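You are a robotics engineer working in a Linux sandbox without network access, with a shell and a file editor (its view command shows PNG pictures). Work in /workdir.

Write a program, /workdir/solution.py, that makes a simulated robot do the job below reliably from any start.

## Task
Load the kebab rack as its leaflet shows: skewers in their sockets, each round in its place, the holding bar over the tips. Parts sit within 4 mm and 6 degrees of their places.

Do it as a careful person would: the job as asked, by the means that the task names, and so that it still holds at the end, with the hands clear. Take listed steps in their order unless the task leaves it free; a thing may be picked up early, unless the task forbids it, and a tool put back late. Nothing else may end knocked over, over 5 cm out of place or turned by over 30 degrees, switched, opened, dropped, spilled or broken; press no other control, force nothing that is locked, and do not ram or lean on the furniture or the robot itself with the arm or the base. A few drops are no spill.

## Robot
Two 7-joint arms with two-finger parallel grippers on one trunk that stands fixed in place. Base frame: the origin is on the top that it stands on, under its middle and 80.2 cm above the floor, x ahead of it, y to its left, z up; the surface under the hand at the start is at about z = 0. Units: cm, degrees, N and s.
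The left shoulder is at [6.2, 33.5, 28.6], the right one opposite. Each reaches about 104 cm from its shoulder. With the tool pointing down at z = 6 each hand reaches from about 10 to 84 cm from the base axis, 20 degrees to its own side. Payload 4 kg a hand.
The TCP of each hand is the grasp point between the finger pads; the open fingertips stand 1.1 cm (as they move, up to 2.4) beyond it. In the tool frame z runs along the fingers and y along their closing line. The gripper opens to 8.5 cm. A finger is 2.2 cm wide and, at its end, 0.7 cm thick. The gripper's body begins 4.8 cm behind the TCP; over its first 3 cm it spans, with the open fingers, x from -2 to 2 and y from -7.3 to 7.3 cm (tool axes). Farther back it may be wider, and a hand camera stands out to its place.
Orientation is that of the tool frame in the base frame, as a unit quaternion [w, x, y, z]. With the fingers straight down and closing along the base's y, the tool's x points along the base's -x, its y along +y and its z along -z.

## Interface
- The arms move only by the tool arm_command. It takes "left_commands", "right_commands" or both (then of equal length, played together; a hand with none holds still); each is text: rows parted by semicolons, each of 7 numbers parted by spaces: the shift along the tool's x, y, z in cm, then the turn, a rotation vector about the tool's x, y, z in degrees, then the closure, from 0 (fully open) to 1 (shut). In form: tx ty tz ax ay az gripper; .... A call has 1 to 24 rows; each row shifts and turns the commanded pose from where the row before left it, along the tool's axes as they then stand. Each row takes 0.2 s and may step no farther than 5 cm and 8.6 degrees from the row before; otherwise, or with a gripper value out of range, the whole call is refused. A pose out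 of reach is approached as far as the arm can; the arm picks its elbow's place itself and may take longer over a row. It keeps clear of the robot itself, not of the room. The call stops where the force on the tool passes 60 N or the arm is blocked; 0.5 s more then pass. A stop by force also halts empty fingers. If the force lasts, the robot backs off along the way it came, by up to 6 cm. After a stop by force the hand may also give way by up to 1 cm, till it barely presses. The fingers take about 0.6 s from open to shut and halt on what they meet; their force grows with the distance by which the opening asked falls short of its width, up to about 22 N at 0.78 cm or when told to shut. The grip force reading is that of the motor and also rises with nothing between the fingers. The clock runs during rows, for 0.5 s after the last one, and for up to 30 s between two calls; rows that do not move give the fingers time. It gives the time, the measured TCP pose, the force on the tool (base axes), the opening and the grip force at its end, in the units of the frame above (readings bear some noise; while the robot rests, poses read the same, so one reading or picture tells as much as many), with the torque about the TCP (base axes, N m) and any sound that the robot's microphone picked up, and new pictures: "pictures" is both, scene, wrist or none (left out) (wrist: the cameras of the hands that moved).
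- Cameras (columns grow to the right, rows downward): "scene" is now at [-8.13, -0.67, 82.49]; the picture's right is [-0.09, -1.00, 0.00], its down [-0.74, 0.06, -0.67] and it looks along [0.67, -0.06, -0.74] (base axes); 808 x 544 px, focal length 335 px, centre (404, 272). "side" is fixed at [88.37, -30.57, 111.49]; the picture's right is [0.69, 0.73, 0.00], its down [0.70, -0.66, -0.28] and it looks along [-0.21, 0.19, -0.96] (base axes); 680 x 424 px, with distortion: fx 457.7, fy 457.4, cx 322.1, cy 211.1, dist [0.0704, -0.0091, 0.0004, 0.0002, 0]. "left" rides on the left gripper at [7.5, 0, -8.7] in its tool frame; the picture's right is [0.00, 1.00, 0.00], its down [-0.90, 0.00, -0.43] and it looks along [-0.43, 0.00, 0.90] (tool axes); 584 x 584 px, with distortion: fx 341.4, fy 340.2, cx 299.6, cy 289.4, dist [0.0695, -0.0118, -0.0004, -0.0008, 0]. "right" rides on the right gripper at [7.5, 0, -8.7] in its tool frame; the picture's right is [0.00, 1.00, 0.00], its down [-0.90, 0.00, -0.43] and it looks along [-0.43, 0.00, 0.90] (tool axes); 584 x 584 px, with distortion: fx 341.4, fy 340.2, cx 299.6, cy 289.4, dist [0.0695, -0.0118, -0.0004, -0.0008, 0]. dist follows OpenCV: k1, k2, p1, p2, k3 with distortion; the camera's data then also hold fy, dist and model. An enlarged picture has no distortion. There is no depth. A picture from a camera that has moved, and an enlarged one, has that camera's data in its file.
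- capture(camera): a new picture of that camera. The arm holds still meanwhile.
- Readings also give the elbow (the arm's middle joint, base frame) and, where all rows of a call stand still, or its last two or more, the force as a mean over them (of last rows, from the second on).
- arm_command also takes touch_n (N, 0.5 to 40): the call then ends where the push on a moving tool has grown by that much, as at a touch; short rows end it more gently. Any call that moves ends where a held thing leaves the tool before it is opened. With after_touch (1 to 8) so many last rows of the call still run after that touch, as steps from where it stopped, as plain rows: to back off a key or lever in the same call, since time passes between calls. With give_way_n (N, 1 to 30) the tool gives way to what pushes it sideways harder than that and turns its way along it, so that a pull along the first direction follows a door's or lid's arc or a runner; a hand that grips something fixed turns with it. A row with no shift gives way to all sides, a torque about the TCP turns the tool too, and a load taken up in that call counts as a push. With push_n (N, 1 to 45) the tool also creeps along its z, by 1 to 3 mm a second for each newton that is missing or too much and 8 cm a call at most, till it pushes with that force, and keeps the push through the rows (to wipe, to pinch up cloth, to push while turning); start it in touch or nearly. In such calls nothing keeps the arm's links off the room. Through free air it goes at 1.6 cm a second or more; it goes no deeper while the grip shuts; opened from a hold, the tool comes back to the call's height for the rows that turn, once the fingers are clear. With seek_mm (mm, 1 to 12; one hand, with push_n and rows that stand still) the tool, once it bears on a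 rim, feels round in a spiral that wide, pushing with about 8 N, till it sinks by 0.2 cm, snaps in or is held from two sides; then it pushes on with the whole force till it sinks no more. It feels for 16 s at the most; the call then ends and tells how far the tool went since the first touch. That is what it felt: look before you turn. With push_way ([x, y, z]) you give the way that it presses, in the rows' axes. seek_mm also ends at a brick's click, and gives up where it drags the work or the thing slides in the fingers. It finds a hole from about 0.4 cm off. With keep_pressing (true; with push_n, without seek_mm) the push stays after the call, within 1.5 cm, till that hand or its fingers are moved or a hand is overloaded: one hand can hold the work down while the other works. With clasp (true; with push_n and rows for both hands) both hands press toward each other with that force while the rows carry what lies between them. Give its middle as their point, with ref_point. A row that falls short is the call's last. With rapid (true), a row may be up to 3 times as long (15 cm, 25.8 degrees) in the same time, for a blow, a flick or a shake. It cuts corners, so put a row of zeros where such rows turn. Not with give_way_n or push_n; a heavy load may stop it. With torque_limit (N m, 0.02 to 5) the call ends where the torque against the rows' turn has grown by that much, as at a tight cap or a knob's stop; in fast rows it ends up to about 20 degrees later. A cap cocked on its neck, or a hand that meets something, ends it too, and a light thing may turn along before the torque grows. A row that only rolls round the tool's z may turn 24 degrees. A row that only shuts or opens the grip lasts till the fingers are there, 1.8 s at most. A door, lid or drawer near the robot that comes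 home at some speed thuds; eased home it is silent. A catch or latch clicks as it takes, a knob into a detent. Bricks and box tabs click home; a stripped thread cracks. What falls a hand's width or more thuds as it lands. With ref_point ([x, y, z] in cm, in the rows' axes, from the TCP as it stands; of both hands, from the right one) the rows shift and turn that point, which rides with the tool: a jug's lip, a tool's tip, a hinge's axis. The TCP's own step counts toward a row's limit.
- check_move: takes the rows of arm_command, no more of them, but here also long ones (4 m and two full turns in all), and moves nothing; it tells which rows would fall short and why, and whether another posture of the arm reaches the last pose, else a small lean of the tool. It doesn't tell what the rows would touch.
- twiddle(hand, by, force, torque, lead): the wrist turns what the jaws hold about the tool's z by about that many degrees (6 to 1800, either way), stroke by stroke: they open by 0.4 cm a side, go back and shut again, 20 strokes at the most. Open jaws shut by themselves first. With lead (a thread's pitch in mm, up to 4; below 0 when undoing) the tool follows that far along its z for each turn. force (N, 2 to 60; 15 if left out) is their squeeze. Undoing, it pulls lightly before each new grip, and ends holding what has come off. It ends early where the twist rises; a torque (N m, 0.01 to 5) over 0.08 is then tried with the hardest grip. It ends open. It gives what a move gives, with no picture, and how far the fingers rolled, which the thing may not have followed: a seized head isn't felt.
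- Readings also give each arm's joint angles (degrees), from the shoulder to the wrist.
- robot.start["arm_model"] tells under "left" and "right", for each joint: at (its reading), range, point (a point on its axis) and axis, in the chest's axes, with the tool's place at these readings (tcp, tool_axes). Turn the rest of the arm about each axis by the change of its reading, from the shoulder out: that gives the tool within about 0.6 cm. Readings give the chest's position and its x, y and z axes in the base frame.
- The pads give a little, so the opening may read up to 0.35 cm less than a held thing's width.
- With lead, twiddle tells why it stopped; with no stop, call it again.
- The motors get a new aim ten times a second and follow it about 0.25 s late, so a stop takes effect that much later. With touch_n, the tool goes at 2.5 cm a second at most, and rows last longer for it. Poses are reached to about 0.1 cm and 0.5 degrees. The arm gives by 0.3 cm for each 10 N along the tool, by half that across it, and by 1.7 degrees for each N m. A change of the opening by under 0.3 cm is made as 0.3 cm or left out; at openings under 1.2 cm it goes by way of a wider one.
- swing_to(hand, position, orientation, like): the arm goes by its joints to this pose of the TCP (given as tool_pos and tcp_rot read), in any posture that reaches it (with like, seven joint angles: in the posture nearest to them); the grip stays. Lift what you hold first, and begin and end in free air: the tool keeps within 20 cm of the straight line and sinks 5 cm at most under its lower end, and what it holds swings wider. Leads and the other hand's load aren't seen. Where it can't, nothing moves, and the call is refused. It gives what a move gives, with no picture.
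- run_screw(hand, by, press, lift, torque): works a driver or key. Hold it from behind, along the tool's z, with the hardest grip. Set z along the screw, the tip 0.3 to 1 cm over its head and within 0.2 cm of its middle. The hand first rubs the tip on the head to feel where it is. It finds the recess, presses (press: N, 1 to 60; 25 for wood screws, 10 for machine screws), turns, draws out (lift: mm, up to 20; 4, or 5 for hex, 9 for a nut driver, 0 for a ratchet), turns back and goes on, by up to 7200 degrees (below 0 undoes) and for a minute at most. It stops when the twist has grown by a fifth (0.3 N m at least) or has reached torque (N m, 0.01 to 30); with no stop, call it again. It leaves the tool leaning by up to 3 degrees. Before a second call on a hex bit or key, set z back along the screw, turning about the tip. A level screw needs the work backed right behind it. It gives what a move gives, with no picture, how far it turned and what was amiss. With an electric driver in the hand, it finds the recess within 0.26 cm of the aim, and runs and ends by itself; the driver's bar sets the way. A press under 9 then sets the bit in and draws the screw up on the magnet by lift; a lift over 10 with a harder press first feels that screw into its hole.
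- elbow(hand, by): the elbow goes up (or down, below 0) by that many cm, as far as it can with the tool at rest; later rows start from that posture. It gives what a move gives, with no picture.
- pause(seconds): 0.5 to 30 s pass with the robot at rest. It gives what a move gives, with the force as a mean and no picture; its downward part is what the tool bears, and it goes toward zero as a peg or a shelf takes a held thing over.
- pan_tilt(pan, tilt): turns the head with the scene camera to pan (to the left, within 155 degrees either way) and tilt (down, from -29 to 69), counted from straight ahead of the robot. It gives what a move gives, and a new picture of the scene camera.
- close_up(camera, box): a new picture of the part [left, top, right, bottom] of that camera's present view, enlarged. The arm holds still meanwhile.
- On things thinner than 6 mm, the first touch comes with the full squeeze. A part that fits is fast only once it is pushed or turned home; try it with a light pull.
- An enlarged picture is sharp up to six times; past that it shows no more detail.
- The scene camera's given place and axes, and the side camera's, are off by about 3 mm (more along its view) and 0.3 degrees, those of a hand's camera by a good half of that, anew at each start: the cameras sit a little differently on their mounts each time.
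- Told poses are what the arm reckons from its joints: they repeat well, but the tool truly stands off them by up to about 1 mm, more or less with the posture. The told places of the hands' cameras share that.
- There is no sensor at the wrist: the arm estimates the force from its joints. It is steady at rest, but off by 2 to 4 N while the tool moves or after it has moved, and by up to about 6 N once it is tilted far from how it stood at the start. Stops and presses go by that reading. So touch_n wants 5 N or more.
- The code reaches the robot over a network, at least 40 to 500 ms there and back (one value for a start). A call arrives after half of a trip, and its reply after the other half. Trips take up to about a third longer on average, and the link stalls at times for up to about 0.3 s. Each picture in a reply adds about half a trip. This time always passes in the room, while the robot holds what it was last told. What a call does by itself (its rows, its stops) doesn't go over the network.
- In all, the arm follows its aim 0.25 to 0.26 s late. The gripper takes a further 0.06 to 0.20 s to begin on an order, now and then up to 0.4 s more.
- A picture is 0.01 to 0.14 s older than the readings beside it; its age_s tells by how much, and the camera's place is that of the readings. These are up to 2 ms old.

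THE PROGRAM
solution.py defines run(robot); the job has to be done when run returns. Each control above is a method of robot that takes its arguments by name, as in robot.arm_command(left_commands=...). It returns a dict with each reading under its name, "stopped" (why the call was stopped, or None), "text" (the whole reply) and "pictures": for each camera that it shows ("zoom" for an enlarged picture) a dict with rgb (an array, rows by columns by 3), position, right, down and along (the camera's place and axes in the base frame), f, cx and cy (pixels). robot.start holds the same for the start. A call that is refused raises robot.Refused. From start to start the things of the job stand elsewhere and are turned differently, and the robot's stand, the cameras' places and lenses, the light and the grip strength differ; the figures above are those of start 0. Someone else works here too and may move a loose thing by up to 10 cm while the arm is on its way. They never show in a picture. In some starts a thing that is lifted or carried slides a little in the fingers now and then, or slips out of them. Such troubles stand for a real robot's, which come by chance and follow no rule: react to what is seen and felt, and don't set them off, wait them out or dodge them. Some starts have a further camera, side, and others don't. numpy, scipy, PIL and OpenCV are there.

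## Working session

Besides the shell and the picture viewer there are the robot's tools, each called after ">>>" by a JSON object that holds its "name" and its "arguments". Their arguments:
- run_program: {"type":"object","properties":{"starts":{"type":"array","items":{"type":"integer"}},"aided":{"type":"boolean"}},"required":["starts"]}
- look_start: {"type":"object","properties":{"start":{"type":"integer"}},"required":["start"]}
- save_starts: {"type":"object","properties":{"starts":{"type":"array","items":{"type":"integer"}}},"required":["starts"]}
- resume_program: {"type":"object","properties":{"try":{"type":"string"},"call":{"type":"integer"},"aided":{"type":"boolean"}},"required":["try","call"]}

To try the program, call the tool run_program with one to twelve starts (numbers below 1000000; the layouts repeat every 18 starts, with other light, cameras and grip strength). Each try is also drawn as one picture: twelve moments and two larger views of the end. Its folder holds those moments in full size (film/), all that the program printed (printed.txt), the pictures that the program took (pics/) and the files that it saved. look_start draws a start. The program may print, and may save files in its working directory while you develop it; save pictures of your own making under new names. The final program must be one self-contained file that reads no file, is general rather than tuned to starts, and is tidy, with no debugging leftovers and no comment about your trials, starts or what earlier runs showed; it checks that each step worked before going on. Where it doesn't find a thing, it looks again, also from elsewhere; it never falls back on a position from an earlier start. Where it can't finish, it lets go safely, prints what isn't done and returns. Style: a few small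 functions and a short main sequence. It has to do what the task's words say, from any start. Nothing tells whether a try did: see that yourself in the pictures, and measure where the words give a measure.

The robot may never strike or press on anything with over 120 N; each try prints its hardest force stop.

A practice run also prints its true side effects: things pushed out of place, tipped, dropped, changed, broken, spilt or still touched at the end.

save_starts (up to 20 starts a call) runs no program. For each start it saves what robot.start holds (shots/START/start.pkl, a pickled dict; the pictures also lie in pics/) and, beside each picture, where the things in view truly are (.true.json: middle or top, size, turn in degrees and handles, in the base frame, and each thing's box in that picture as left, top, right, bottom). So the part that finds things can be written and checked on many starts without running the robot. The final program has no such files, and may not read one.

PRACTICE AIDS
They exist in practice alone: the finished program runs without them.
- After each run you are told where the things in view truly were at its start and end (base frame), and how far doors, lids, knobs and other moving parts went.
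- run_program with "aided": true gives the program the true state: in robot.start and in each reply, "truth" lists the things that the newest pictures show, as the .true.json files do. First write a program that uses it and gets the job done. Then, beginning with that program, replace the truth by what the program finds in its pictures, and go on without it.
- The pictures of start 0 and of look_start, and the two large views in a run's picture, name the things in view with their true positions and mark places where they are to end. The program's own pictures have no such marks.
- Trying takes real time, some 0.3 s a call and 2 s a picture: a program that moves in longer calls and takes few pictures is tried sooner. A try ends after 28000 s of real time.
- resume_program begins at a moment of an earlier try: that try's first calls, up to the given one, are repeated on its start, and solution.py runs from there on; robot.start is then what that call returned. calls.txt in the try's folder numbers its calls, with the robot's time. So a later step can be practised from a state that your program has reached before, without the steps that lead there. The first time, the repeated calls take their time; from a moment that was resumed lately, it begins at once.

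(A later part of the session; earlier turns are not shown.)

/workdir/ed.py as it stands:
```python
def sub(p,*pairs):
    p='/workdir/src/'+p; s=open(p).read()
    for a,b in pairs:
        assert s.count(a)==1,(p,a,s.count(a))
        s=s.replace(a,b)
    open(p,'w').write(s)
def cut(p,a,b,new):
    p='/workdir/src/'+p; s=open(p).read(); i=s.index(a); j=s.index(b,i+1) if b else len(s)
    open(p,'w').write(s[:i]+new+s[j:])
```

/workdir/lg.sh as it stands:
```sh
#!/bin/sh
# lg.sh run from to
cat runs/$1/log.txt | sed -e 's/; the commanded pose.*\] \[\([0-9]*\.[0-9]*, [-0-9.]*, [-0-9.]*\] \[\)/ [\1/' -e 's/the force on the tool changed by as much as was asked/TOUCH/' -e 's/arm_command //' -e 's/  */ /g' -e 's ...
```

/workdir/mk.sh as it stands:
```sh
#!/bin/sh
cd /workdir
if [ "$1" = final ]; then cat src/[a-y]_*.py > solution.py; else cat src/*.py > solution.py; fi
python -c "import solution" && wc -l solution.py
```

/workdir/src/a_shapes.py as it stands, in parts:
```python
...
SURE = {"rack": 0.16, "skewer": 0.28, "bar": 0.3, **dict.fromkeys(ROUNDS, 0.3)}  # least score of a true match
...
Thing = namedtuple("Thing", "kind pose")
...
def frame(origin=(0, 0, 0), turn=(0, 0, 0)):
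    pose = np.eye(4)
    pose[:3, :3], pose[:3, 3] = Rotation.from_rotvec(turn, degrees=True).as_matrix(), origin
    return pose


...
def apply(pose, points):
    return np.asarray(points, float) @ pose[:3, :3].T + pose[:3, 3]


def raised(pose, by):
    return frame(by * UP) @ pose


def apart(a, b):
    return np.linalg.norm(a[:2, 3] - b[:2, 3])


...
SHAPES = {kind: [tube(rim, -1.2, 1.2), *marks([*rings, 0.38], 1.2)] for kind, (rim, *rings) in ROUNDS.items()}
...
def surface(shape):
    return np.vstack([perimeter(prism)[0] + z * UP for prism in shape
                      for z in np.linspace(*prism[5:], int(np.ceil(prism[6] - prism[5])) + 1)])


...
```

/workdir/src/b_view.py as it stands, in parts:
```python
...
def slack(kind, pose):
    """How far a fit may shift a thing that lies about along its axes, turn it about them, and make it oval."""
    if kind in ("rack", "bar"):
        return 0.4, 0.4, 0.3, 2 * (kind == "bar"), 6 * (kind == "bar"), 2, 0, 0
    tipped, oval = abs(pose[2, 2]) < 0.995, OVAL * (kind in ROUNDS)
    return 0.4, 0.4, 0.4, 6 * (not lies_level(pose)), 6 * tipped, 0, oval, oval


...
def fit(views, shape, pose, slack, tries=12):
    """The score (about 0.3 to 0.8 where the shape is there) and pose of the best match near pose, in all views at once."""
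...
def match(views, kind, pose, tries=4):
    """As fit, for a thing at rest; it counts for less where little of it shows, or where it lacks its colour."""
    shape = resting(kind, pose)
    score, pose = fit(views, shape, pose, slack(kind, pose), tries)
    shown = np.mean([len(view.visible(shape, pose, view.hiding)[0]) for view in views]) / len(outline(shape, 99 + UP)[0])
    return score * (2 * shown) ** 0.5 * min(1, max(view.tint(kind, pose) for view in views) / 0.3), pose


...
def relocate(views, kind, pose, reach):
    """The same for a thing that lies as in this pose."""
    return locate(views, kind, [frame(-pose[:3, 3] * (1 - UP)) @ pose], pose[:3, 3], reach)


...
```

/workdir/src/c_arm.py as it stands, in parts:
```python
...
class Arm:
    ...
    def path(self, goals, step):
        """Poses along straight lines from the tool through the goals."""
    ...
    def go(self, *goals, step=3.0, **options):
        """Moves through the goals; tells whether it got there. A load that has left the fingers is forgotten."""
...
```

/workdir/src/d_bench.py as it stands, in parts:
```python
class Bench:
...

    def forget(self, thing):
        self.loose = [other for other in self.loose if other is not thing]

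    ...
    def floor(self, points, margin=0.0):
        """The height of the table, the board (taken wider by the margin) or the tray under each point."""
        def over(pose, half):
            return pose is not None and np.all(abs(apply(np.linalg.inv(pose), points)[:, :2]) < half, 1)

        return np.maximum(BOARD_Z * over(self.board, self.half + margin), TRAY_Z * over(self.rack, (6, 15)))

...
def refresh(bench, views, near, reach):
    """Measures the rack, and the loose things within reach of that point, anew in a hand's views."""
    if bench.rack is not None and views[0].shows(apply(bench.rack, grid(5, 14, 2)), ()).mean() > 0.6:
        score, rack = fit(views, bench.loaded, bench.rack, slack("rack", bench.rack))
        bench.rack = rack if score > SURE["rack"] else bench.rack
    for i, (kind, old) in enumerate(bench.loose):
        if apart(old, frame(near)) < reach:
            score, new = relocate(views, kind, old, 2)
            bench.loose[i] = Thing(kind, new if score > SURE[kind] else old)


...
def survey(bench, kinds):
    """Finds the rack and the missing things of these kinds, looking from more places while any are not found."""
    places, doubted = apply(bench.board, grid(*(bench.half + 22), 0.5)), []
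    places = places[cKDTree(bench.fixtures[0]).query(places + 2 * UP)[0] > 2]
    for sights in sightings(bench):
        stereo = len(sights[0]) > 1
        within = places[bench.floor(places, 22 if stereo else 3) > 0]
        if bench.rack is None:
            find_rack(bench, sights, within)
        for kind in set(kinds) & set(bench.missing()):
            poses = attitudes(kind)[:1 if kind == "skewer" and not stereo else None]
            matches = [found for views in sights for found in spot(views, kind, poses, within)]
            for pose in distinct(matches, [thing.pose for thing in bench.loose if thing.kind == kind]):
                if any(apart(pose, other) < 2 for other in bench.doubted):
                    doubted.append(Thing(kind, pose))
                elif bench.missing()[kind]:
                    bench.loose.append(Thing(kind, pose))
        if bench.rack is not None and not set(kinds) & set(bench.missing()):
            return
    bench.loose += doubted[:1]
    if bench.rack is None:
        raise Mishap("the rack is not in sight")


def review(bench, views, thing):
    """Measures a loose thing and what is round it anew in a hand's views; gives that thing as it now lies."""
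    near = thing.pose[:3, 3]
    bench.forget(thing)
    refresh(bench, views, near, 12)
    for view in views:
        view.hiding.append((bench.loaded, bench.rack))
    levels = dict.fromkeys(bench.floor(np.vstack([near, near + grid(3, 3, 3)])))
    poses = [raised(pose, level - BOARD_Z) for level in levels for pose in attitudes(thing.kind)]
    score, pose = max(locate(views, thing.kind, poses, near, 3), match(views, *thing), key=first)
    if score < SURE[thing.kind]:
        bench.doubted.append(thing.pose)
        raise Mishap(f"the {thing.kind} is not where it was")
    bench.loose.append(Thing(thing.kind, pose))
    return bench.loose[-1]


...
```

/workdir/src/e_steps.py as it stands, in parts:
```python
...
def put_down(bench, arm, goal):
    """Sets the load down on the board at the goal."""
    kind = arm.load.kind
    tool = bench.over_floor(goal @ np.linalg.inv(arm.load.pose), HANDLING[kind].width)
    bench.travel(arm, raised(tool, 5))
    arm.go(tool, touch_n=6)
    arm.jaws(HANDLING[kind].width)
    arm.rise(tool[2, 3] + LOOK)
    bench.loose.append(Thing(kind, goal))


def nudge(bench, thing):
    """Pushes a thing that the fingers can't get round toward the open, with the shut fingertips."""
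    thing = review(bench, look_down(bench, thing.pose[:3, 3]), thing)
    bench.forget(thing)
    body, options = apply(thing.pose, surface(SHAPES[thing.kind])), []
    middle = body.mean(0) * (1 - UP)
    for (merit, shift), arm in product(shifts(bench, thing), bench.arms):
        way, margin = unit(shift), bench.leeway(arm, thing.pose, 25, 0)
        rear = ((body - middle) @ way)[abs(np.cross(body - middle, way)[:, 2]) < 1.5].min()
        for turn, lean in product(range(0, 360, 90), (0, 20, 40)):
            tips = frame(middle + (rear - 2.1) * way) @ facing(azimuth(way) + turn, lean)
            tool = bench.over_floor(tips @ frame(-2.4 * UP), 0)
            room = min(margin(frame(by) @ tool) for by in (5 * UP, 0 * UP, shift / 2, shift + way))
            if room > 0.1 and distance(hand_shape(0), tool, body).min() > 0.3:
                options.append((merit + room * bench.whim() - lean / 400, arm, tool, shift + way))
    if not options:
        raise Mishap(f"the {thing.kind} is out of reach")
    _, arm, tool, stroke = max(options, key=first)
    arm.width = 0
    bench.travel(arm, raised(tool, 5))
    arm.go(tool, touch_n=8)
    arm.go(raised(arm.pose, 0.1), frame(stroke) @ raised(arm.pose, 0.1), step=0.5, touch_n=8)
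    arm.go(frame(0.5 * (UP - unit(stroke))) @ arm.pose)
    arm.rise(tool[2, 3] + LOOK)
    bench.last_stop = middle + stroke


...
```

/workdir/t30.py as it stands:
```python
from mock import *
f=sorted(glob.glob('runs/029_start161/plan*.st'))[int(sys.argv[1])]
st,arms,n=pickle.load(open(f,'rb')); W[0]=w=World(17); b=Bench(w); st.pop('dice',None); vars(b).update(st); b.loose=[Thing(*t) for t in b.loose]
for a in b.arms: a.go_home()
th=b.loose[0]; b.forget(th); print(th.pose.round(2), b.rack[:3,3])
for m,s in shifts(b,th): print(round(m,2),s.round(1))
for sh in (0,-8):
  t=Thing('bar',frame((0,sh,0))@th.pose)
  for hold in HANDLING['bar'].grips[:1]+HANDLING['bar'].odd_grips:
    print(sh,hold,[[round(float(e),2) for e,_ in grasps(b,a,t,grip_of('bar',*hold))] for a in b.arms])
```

```bash
cd /workdir && cat > /tmp/e2.py <<'EOF'
import sys; sys.path.insert(0,'/workdir')
from ed import *
sub('b_view.py',('''    score, pose = fit(views, shape, pose, slack(kind, pose), tries)
''','''    score, pose = fit(views, shape, pose, slack(kind, pose), tries)
    if kind == "bar":  # its roll shows poorly, and the fingers roll it level anyway
        pose = pose @ frame(turn=(0, np.degrees(np.arctan(pose[2, 0] / pose[2, 2])), 0))
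'''))
sub('d_bench.py',('''    def forget(self, thing):
''','''    def note(self, kind, pose):
        """Takes note of a loose thing, which can't lie lower than the floor."""
        body = apply(pose, surface(SHAPES[kind]))
        self.loose.append(Thing(kind, raised(pose, max(0, self.floor(body).min() - body[:, 2].min()))))
        return self.loose[-1]

    def forget(self, thing):
'''),
('''                    bench.loose.append(Thing(kind, pose))
        if bench.rack''','''                    bench.note(kind, pose)
        if bench.rack'''),
('''    bench.loose.append(Thing(thing.kind, pose))
    return bench.loose[-1]
''','''    return bench.note(thing.kind, pose)
'''),
('''        bench.loose.append(Thing(kind, pose))
    return shown''','''        bench.note(kind, pose)
    return shown'''),
('''    for i, (kind, old) in enumerate(bench.loose):
        if apart(old, frame(near)) < reach:
            score, new = relocate(views, kind, old, 2)
            bench.loose[i] = Thing(kind, new if score > SURE[kind] else old)
''','''    for thing in [thing for thing in bench.loose if apart(thing.pose, frame(near)) < reach]:
        score, pose = relocate(views, *thing, 2)
        if score > SURE[thing.kind]:
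            bench.forget(thing)
            bench.note(thing.kind, pose)
'''))
sub('e_steps.py',('bench.loose.append(Thing(kind, goal))','bench.note(kind, goal)'),('step=0.5, touch_n=8)\n    arm.go(frame(0.5','step=0.5, touch_n=12)\n    arm.go(frame(0.5'))
EOF
python /tmp/e2.py && ./mk.sh && sed -i 's/^th=b.loose\[0\]; b.forget(th);/th=b.loose[0]; b.forget(th); p=th.pose; th=b.note("bar",p@frame(turn=(0,np.degrees(np.arctan(p[2,0]\/p[2,2])),0))); b.forget(th);/' t30.py && OMP_NUM_THREADS=1 python t30.py 0
```

```text
1206 solution.py
[[  1.     0.02  -0.    49.35]
 [ -0.02   1.    -0.   -11.3 ]
 [ -0.     0.     1.     1.43]
 [  0.     0.     0.     1.  ]] [58.34 -7.06 -0.23]
0.02 [ 3.  -0.1  0. ]
0.02 [2.2 2.1 0. ]
0.27 [0.1 3.  0. ]
1.1 [-2.1  2.2  0. ]
1.48 [-3.   0.1  0. ]
1.17 [-2.2 -2.1  0. ]
0.73 [-0.1 -3.   0. ]
0.07 [ 2.1 -2.2  0. ]
0.02 [5.8 5.5 0. ]
0.27 [0.2 8.  0. ]
0.8 [-5.5  5.8  0. ]
0.75 [-5.8 -5.5  0. ]
0.7 [-0.2 -8.   0. ]
0.33 [ 5.5 -5.8  0. ]
0 (0, 0) [[-0.0, -0.0], [-0.0, -0.0]]
0 (5, 0) [[-0.0, -0.0], [-0.0, -0.0]]
0 (5, 25) [[-0.0, -0.0], [-0.0, -0.0]]
0 (5, -25) [[-0.0], [-0.0, -0.0]]
0 (-5, 0) [[-0.0, -0.0], [-0.0, -0.0]]
0 (-5, 25) [[-0.0], [-0.0, -0.0]]
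0 (-5, -25) [[-0.0, -0.0], [-0.0, -0.0]]
0 (10, 0) [[-0.0, -0.06], [-0.0, -0.03]]
0 (10, 25) [[-0.0, -0.0], [-0.0, -0.0]]
0 (10, -25) [[-0.0], [-0.0, -0.0]]
0 (-10, 0) [[-0.04, -0.0], [-0.05, -0.0]]
0 (-10, 25) [[-0.0], [-0.0, -0.0]]
0 (-10, -25) [[-0.0, -0.0], [-0.0, -0.0]]
-8 (0, 0) [[-0.0, -0.0], [-0.0, -0.0]]
-8 (5, 0) [[-0.0, -0.07], [-0.0, 0.23]]
-8 (5, 25) [[0.0], [-0.0, 0.0]]
-8 (5, -25) [[-0.0], [-0.0, 0.0]]
-8 (-5, 0) [[-0.05, -0.0], [0.37, -0.0]]
-8 (-5, 25) [[-0.0], [0.0, -0.0]]
-8 (-5, -25) [[0.0], [0.0, -0.0]]
-8 (10, 0) [[-0.0], [-0.0, 0.21]]
-8 (10, 25) [[-0.0, 0.0], [-0.0, 0.0]]
-8 (10, -25) [[-0.0], [-0.0, 0.0]]
-8 (-10, 0) [[-0.0], [0.27, -0.0]]
-8 (-10, 25) [[-0.0], [0.0, -0.0]]
-8 (-10, -25) [[0.0, -0.0], [0.0, -0.0]]
```

```bash
cd /workdir && DONE=12 python rs.py 028_start161 bar 7 0 1
```

```text
028_start161 call 121 [887|121] PLAN 4s bar [ 49.35 -11.3    1.31] NONE
```

>>> {"name": "resume_program", "arguments": {"try": "028_start161", "call": 381, "aided": true}}

```text
start 161: the program ran to its end; ended at 1059 s after 55 calls; force stops 0; side effects: kebab bar was dropped, not set down; picture: runs/030_start161/film.png
truly, at the start (base frame, cm): steel skewer middle [67.5, 16.0, 7.8], turned 90.0 degrees; steel skewer middle [67.5, 23.0, 7.8], turned 90.0 degrees; steel skewer middle [67.5, 30.0, 7.8], turned 90.0 degrees; corn round middle [42.7, -15.3, 2.2], turned -25.0 degrees; onion round middle [59.8, -37.8, 2.2], turned 21.0 degrees; zucchini round middle [59.9, -28.4, 2.2], turned -6.0 degrees; sausage round middle [68.1, -27.7, 2.2], turned 13.0 degrees; corn round middle [72.4, -35.2, 2.2], turned -91.0 degrees; sausage round middle [69.0, -15.1, 2.2], turned -47.0 degrees; zucchini round middle [53.0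, -26.8, 2.2], turned 125.0 degrees; sausage round middle [45.1, -31.7, 2.2], turned -12.0 degrees; onion round middle [44.0, -24.4, 2.2], turned 178.0 degrees; holding bar middle [52.5, 23.0, 2.6], turned 90.0 degrees; kebab leaflet middle [26.0, -3.1, 13.3], turned 92.0 degrees; kebab rack middle [58.5, -7.0, 7.6], turned 90.0 degrees; blue prep board middle [59.0, -7.0, 1.7], turned 90.0 degrees
truly, at the end (base frame, cm): steel skewer middle [58.5, -14.0, 8.4], turned 20.0 degrees; steel skewer middle [58.5, -7.0, 8.4], turned -8.0 degrees; steel skewer middle [58.5, 0.0, 8.4], turned -32.0 degrees; corn round middle [58.5, -14.0, 5.6], turned 1.0 degrees; onion round middle [58.5, -0.1, 10.4], turned 53.0 degrees; zucchini round middle [58.5, -14.1, 10.4], turned 7.0 degrees; sausage round middle [58.5, -0.1, 8.0], turned 54.0 degrees; corn round middle [58.5, -7.0, 8.0], turned 55.0 degrees; sausage round middle [58.5, -14.0, 8.0], turned 72.0 degrees; zucchini round middle [58.5, -0.1, 5.6], turned 108.0 degrees; sausage round middle [58.5, -6.9, 10.4], turned 13.0 degrees; onion round middle [58.5, -7.0, 5.6], turned -146.0 degrees; holding bar middle [58.5, -7.0, 13.0], turned -90.0 degrees; tea towel middle [25.2, -47.9, 2.3], its own corners [[35.9, -48.9, 0.3], [29.6, -38.6, 0.4], [29.6, -45.0, 6.1], [12.4, -63.4, 0.8]], 23% lying open
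```

```bash
cd /workdir && sh lg.sh 030_start161 0 2000 | head -120
```

```text
[887|0] PLAN 3s bar [49.35 -11.3 1.31] NONE
[894|4] locate #2 5s bar 0.38 [49.35 -11.33 1.34] tilt 0 err [-0.15 -0.13 -0.06] truetilt 0 yawerr -0.1
[938|9] NUDGE 32s [49.35 -11.3 1.31] [49.18 -20.33 0. ]
[944|14] spot #4 bar 19s 0.43[49.5 -19. ]t0*
[944|14] survey 21s 1 of 1
[944|14] PLAN 11s bar [49.48 -18.98 1.41] right lean 0 h 91 t 0 -> 45 [3.26 -27.39 1.67] drop 0.0 PUT DOWN
[990|22] locate #6 8s bar 0.61 [49.6 -18.94 1.29] tilt 0 err [0. -0.04 -0.11] truetilt 0 yawerr -0.4
[1000|25] fit #7 bar 0.83 moved [-0.02 0.01 -0.12] tilt 0.2 err [-0.02 -0.03 -0.06] truetilt 0 yawerr -0.4
[1015|32] PLAN 1s bar [61.5 -34.5 1.4] right lean 0 h 45 t 0 -> 270 [-0. -0. 13.] drop 0.0 
[1020|36] locate #9 4s bar 0.62 [61.38 -34.51 1.36] tilt 0 err [-0.12 -0.01 -0.04] truetilt 0 yawerr 0.1
[1028|39] fit #10 bar 0.83 moved [-0. -0. -0.03] tilt 0.1 err [-0.12 -0.01 -0.02] truetilt 0 yawerr 0.2
[1041|45] fit #12 bar 0.80 moved [0.12 -0.03 -0.04] tilt 0.3 err [-0.05 0.13 -0.01] truetilt 0 yawerr -0.3
[1041|45] fit #12 bar 0.80 moved [0.12 -0.03 -0.04] tilt 0.4 err [-0.05 0.13 -0.01] truetilt 0 yawerr -0.3
[1041|45] fit #12 rack 0.22 moved [0.08 0.26 0.04] tilt 0.0 err [-0.1 0.15 -0.23] truetilt 0 yawerr -0.3
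[1041|45] fit #12 mates 0.06 moved [0.02 -0.01 -0. ] tilt 0.0 
[1049|49] lower True off [0.03 0.03 0.18] F [-1.4, -0.5, 2.0] open 2.59 J [42. 47. 32. 69. -24. 71. -100.]
[1051|52] fit #13 bar 0.75 moved [0.01 -0.03 0.19] tilt 0.1 err [-0.09 0.12 -0.04] truetilt 0 yawerr -0.2
[1051|52] DONE bar
[1059|55] cpu 87
```

```bash
cd /workdir && cat show.py dev.py | head -120; python show.py 030_start161 2 11 12; grep -h "mates\|fit #[0-9]* rack" runs/026_start161/log.txt runs/027_start161/log.txt
```

```text
import sys
from dev import *
d=sys.argv[1]; ims=[]
for n in sys.argv[3:]:
    p=L(f'runs/{d}/{int(n):03d}.pkl'); im=p['rgb'][:,:,::-1].copy(); cv2.putText(im,n,(4,16),0,0.6,(0,255,255),1,cv2.LINE_AA); ims.append(im)
sheet(ims,'v/show.png',int(sys.argv[2]))
import pickle,glob,cv2,numpy as np,time,json
exec(''.join(open(f).read() for f in sorted(glob.glob('/workdir/src/[a-y]_*.py'))))
np.set_printoptions(precision=2,suppress=True,linewidth=160)
def L(f):
    p=pickle.load(open(f,'rb'))
    if p['rgb'].ndim<3: p['rgb']=cv2.imdecode(p['rgb'],1)
    return p
def draw(v,items,crop=None,size=440,label=''):
    im=v.camera['rgb'][:,:,::-1]
    uvs=[v.project(apply(pose,v.visible(shape,pose,v.hiding)[0])) for shape,pose in items]
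    allv=np.vstack(uvs) if uvs else np.zeros((0,2))
    if crop is None:
        if len(allv)==0: allv=np.array([[0,0],im.shape[1::-1]])
        c=(allv.min(0)+allv.max(0))/2; h=max((allv.max(0)-allv.min(0)).max()/2*1.25,20); crop=(c[0]-h,c[1]-h,2*h,2*h)
    s=size/crop[2]
    M=np.array([[s,0,-(crop[0]-.5)*s-.5],[0,s,-(crop[1]-.5)*s-.5]])
    out=cv2.warpAffine(im,M,(size,int(crop[3]*s)),flags=cv2.INTER_CUBIC)
    for k,uv in enumerate(uvs):
        for p in (uv-crop[:2])*s-.5: cv2.circle(out,(int(p[0]*16),int(p[1]*16)),18,[(0,0,255),(0,255,0),(255,0,255)][k%3],-1,cv2.LINE_AA,4)
    cv2.putText(out,label,(3,14),0,0.45,(0,255,255),1,cv2.LINE_AA)
    return out
def sheet(tiles,f,cols=4):
    h=max(t.shape[0] for t in tiles); w=max(t.shape[1] for t in tiles)
    W=np.zeros((h*((len(tiles)+cols-1)//cols),w*cols,3),np.uint8)
    for i,t in enumerate(tiles): W[i//cols*h:i//cols*h+t.shape[0],i%cols*w:i%cols*w+t.shape[1]]=t
    cv2.imwrite(f,W)
def tilt(p): return np.degrees(np.arccos(min(1,abs(p[2,2]))))
def toolpose(p,h=None):
    h=h or p['cam']; P=frame(p[h+'_tool_pos']); P[:3,:3]=Rotation.from_quat(np.roll(p[h+'_tcp_rot'],-1)).as_matrix(); return P
def handview(p):
    o=p[p['cam']+'_opening']; return View(p,[(hand_shape(o-0.15*(o>1))[:9],toolpose(p))])
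def truerack(run):
    for f in sorted(glob.glob(f'/workdir/runs/{run}/*.pkl')):
        for t in pickle.load(open(f,'rb'))['truth']:
            if t['name']=='kebab rack': return outward(frame((*t['centre'][:2],0),(t['yaw']-90)*UP))
def loaded(p,rack):
    sh=list(SHAPES['rack'])
    for kind,slot in SLOTS:
        c=apply(rack@slot,(0,0,4.2*(kind=='skewer')))
        if any(kind in t['name'] and np.linalg.norm(t['centre']-c)<0.6 for t in p['truth']):
            sh+=[(x,y+slot[1,3],*s,lo+slot[2,3],hi+slot[2,3]) for x,y,*s,lo,hi in SHAPES[kind]]
    return sh
_G={}
def grey(run,cam):
    if (run,cam) not in _G:
        px=cv2.imread(sorted(glob.glob(f'/workdir/runs/*_{run.split("_")[1]}/pics/000_{cam}.png'))[0])[:,:,::-1].reshape(-1,3)+.5; _G[run,cam]=np.float32(np.median(px/px[:,1:2],0))
    return _G[run,cam]
def V(run,n):
    p=L(f'/workdir/runs/{run}/{n:03d}.pkl'); c=p['cam'] or 'scene'
    if c=='scene': return View(p,grey(run,c))
    o=p[c+'_opening']; return View(p,grey(run,c),[(hand_shape(o-0.15*(o>1))[:9],toolpose(p))])
def tmid(kind,pose): return apply(pose,(0,0,{'skewer':4.2,'rack':7.6}.get(kind,0)))
def terr(v,kind,pose):
    c=[t for t in v.camera['truth'] if kind in t['name']]
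    if not c: return np.full(3,99.),None
    t=min(c,key=lambda t:np.linalg.norm(t['centre']-tmid(kind,pose))); return tmid(kind,pose)-t['centre'],t.get('tilt')
def skpose(t,flip=0):
    a=np.radians(t['yaw']-90+180*flip); tl=np.radians(t['tilt'])
    z=np.array([np.cos(a)*np.sin(tl),np.sin(a)*np.sin(tl),np.cos(tl)]); x=unit(np.cross(UP,z)); P=np.eye(4)
    P[:3,:3]=np.c_[x,np.cross(z,x),z]; P[:3,3]=np.array(t['centre'])-4.2*z; return P
def lyingin(v): return [t for t in v.camera['truth'] if 'skewer' in t['name'] and t['tilt']>40 and t['centre'][2]<6]
def known(v,run,but=None):
    """shapes and poses of the things at their ordinary places, from the truth"""
    out=[]; rack=truerack(run)
    for t in v.camera['truth']:
        c=np.array(t['centre'],float); nm=t['name']
        if nm=='kebab rack': rack=outward(frame((*c[:2],0),(t['yaw']-90)*UP))
        if but is not None and np.linalg.norm(c-but)<0.8: continue
        if 'skewer' in nm and t['tilt']<5 and c[2]<8: out.append((SHAPES['held up'],frame(c-4.2*UP)))
        elif 'round' in nm and t['tilt']%180<5 and c[2]<3.5: out.append((SHAPES[nm.split()[0]],frame(c)))
        elif 'bar' in nm and t['tilt']<5 and c[2]<5: out.append((SHAPES['bar'],frame(c,(t['yaw']-90)*UP)))
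    return out,rack,loaded(v.camera,rack)
PAIRS=[('024_start127',12,11),('024_start127',14,13),('024_start127',28,27),('024_start127',30,29),('024_start127',19,18),
('024_start13',12,11),('024_start13',14,13),('024_start13',25,24),('024_start13',27,26),('024_start13',32,31),('024_start13',34,33),('024_start13',37,36),('024_start13',39,38),('024_start13',47,46),('024_start13',49,48),('024_start13',51,50),('024_start13',55,54),
('024_start24',12,11),('024_start24',14,13),('024_start24',16,15),('024_start24',18,17),('024_start24',33,32),('024_start24',35,34),('024_start24',37,36),
('024_start35',12,11),('024_start35',14,13),('024_start35',25,24),('024_start35',42,41)]
[618|28]   fit #8 rack 0.23 moved [-0.03  0.13 -0.19] tilt 0.0 err [-0.06 -0.05 -0.09] truetilt 0 yawerr -0.2
[618|28]   fit #8 mates 0.11 moved [-0.   -0.02 -0.  ] tilt 0.0 
```

View /workdir/v/show.png

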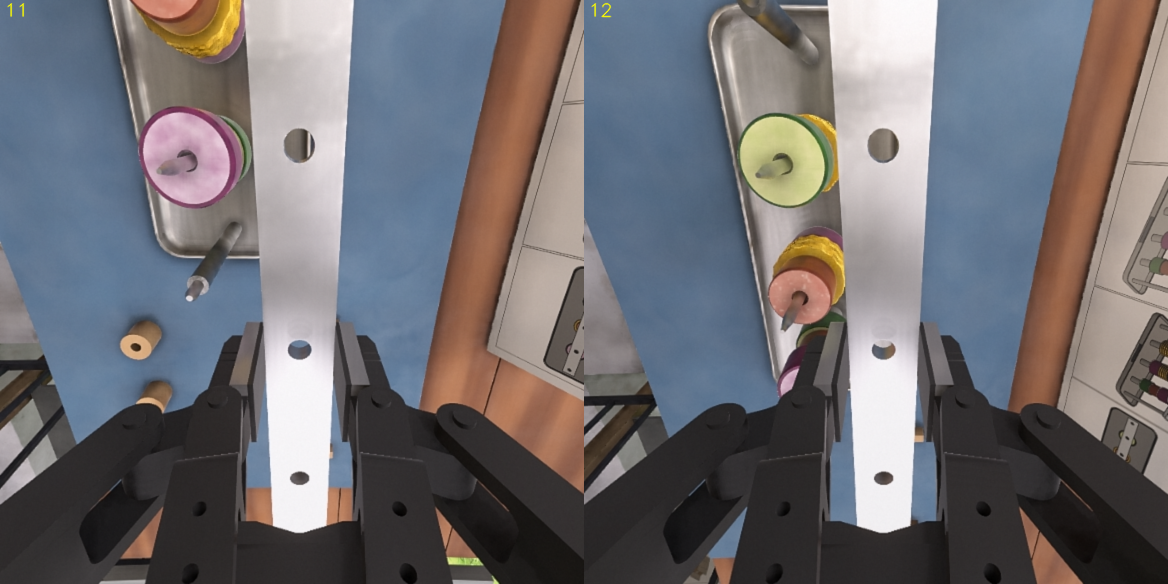

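```bash
cd /workdir && ./mk.sh && (OMP_NUM_THREADS=1 python mock.py 13 & OMP_NUM_THREADS=1 python mock.py 5; wait)
```

```text
1206 solution.py
The rack is loaded.
13 13 of 13 calls 183 rows 1187 61s
The rack is loaded.
5 13 of 13 calls 213 rows 1466 62s
```

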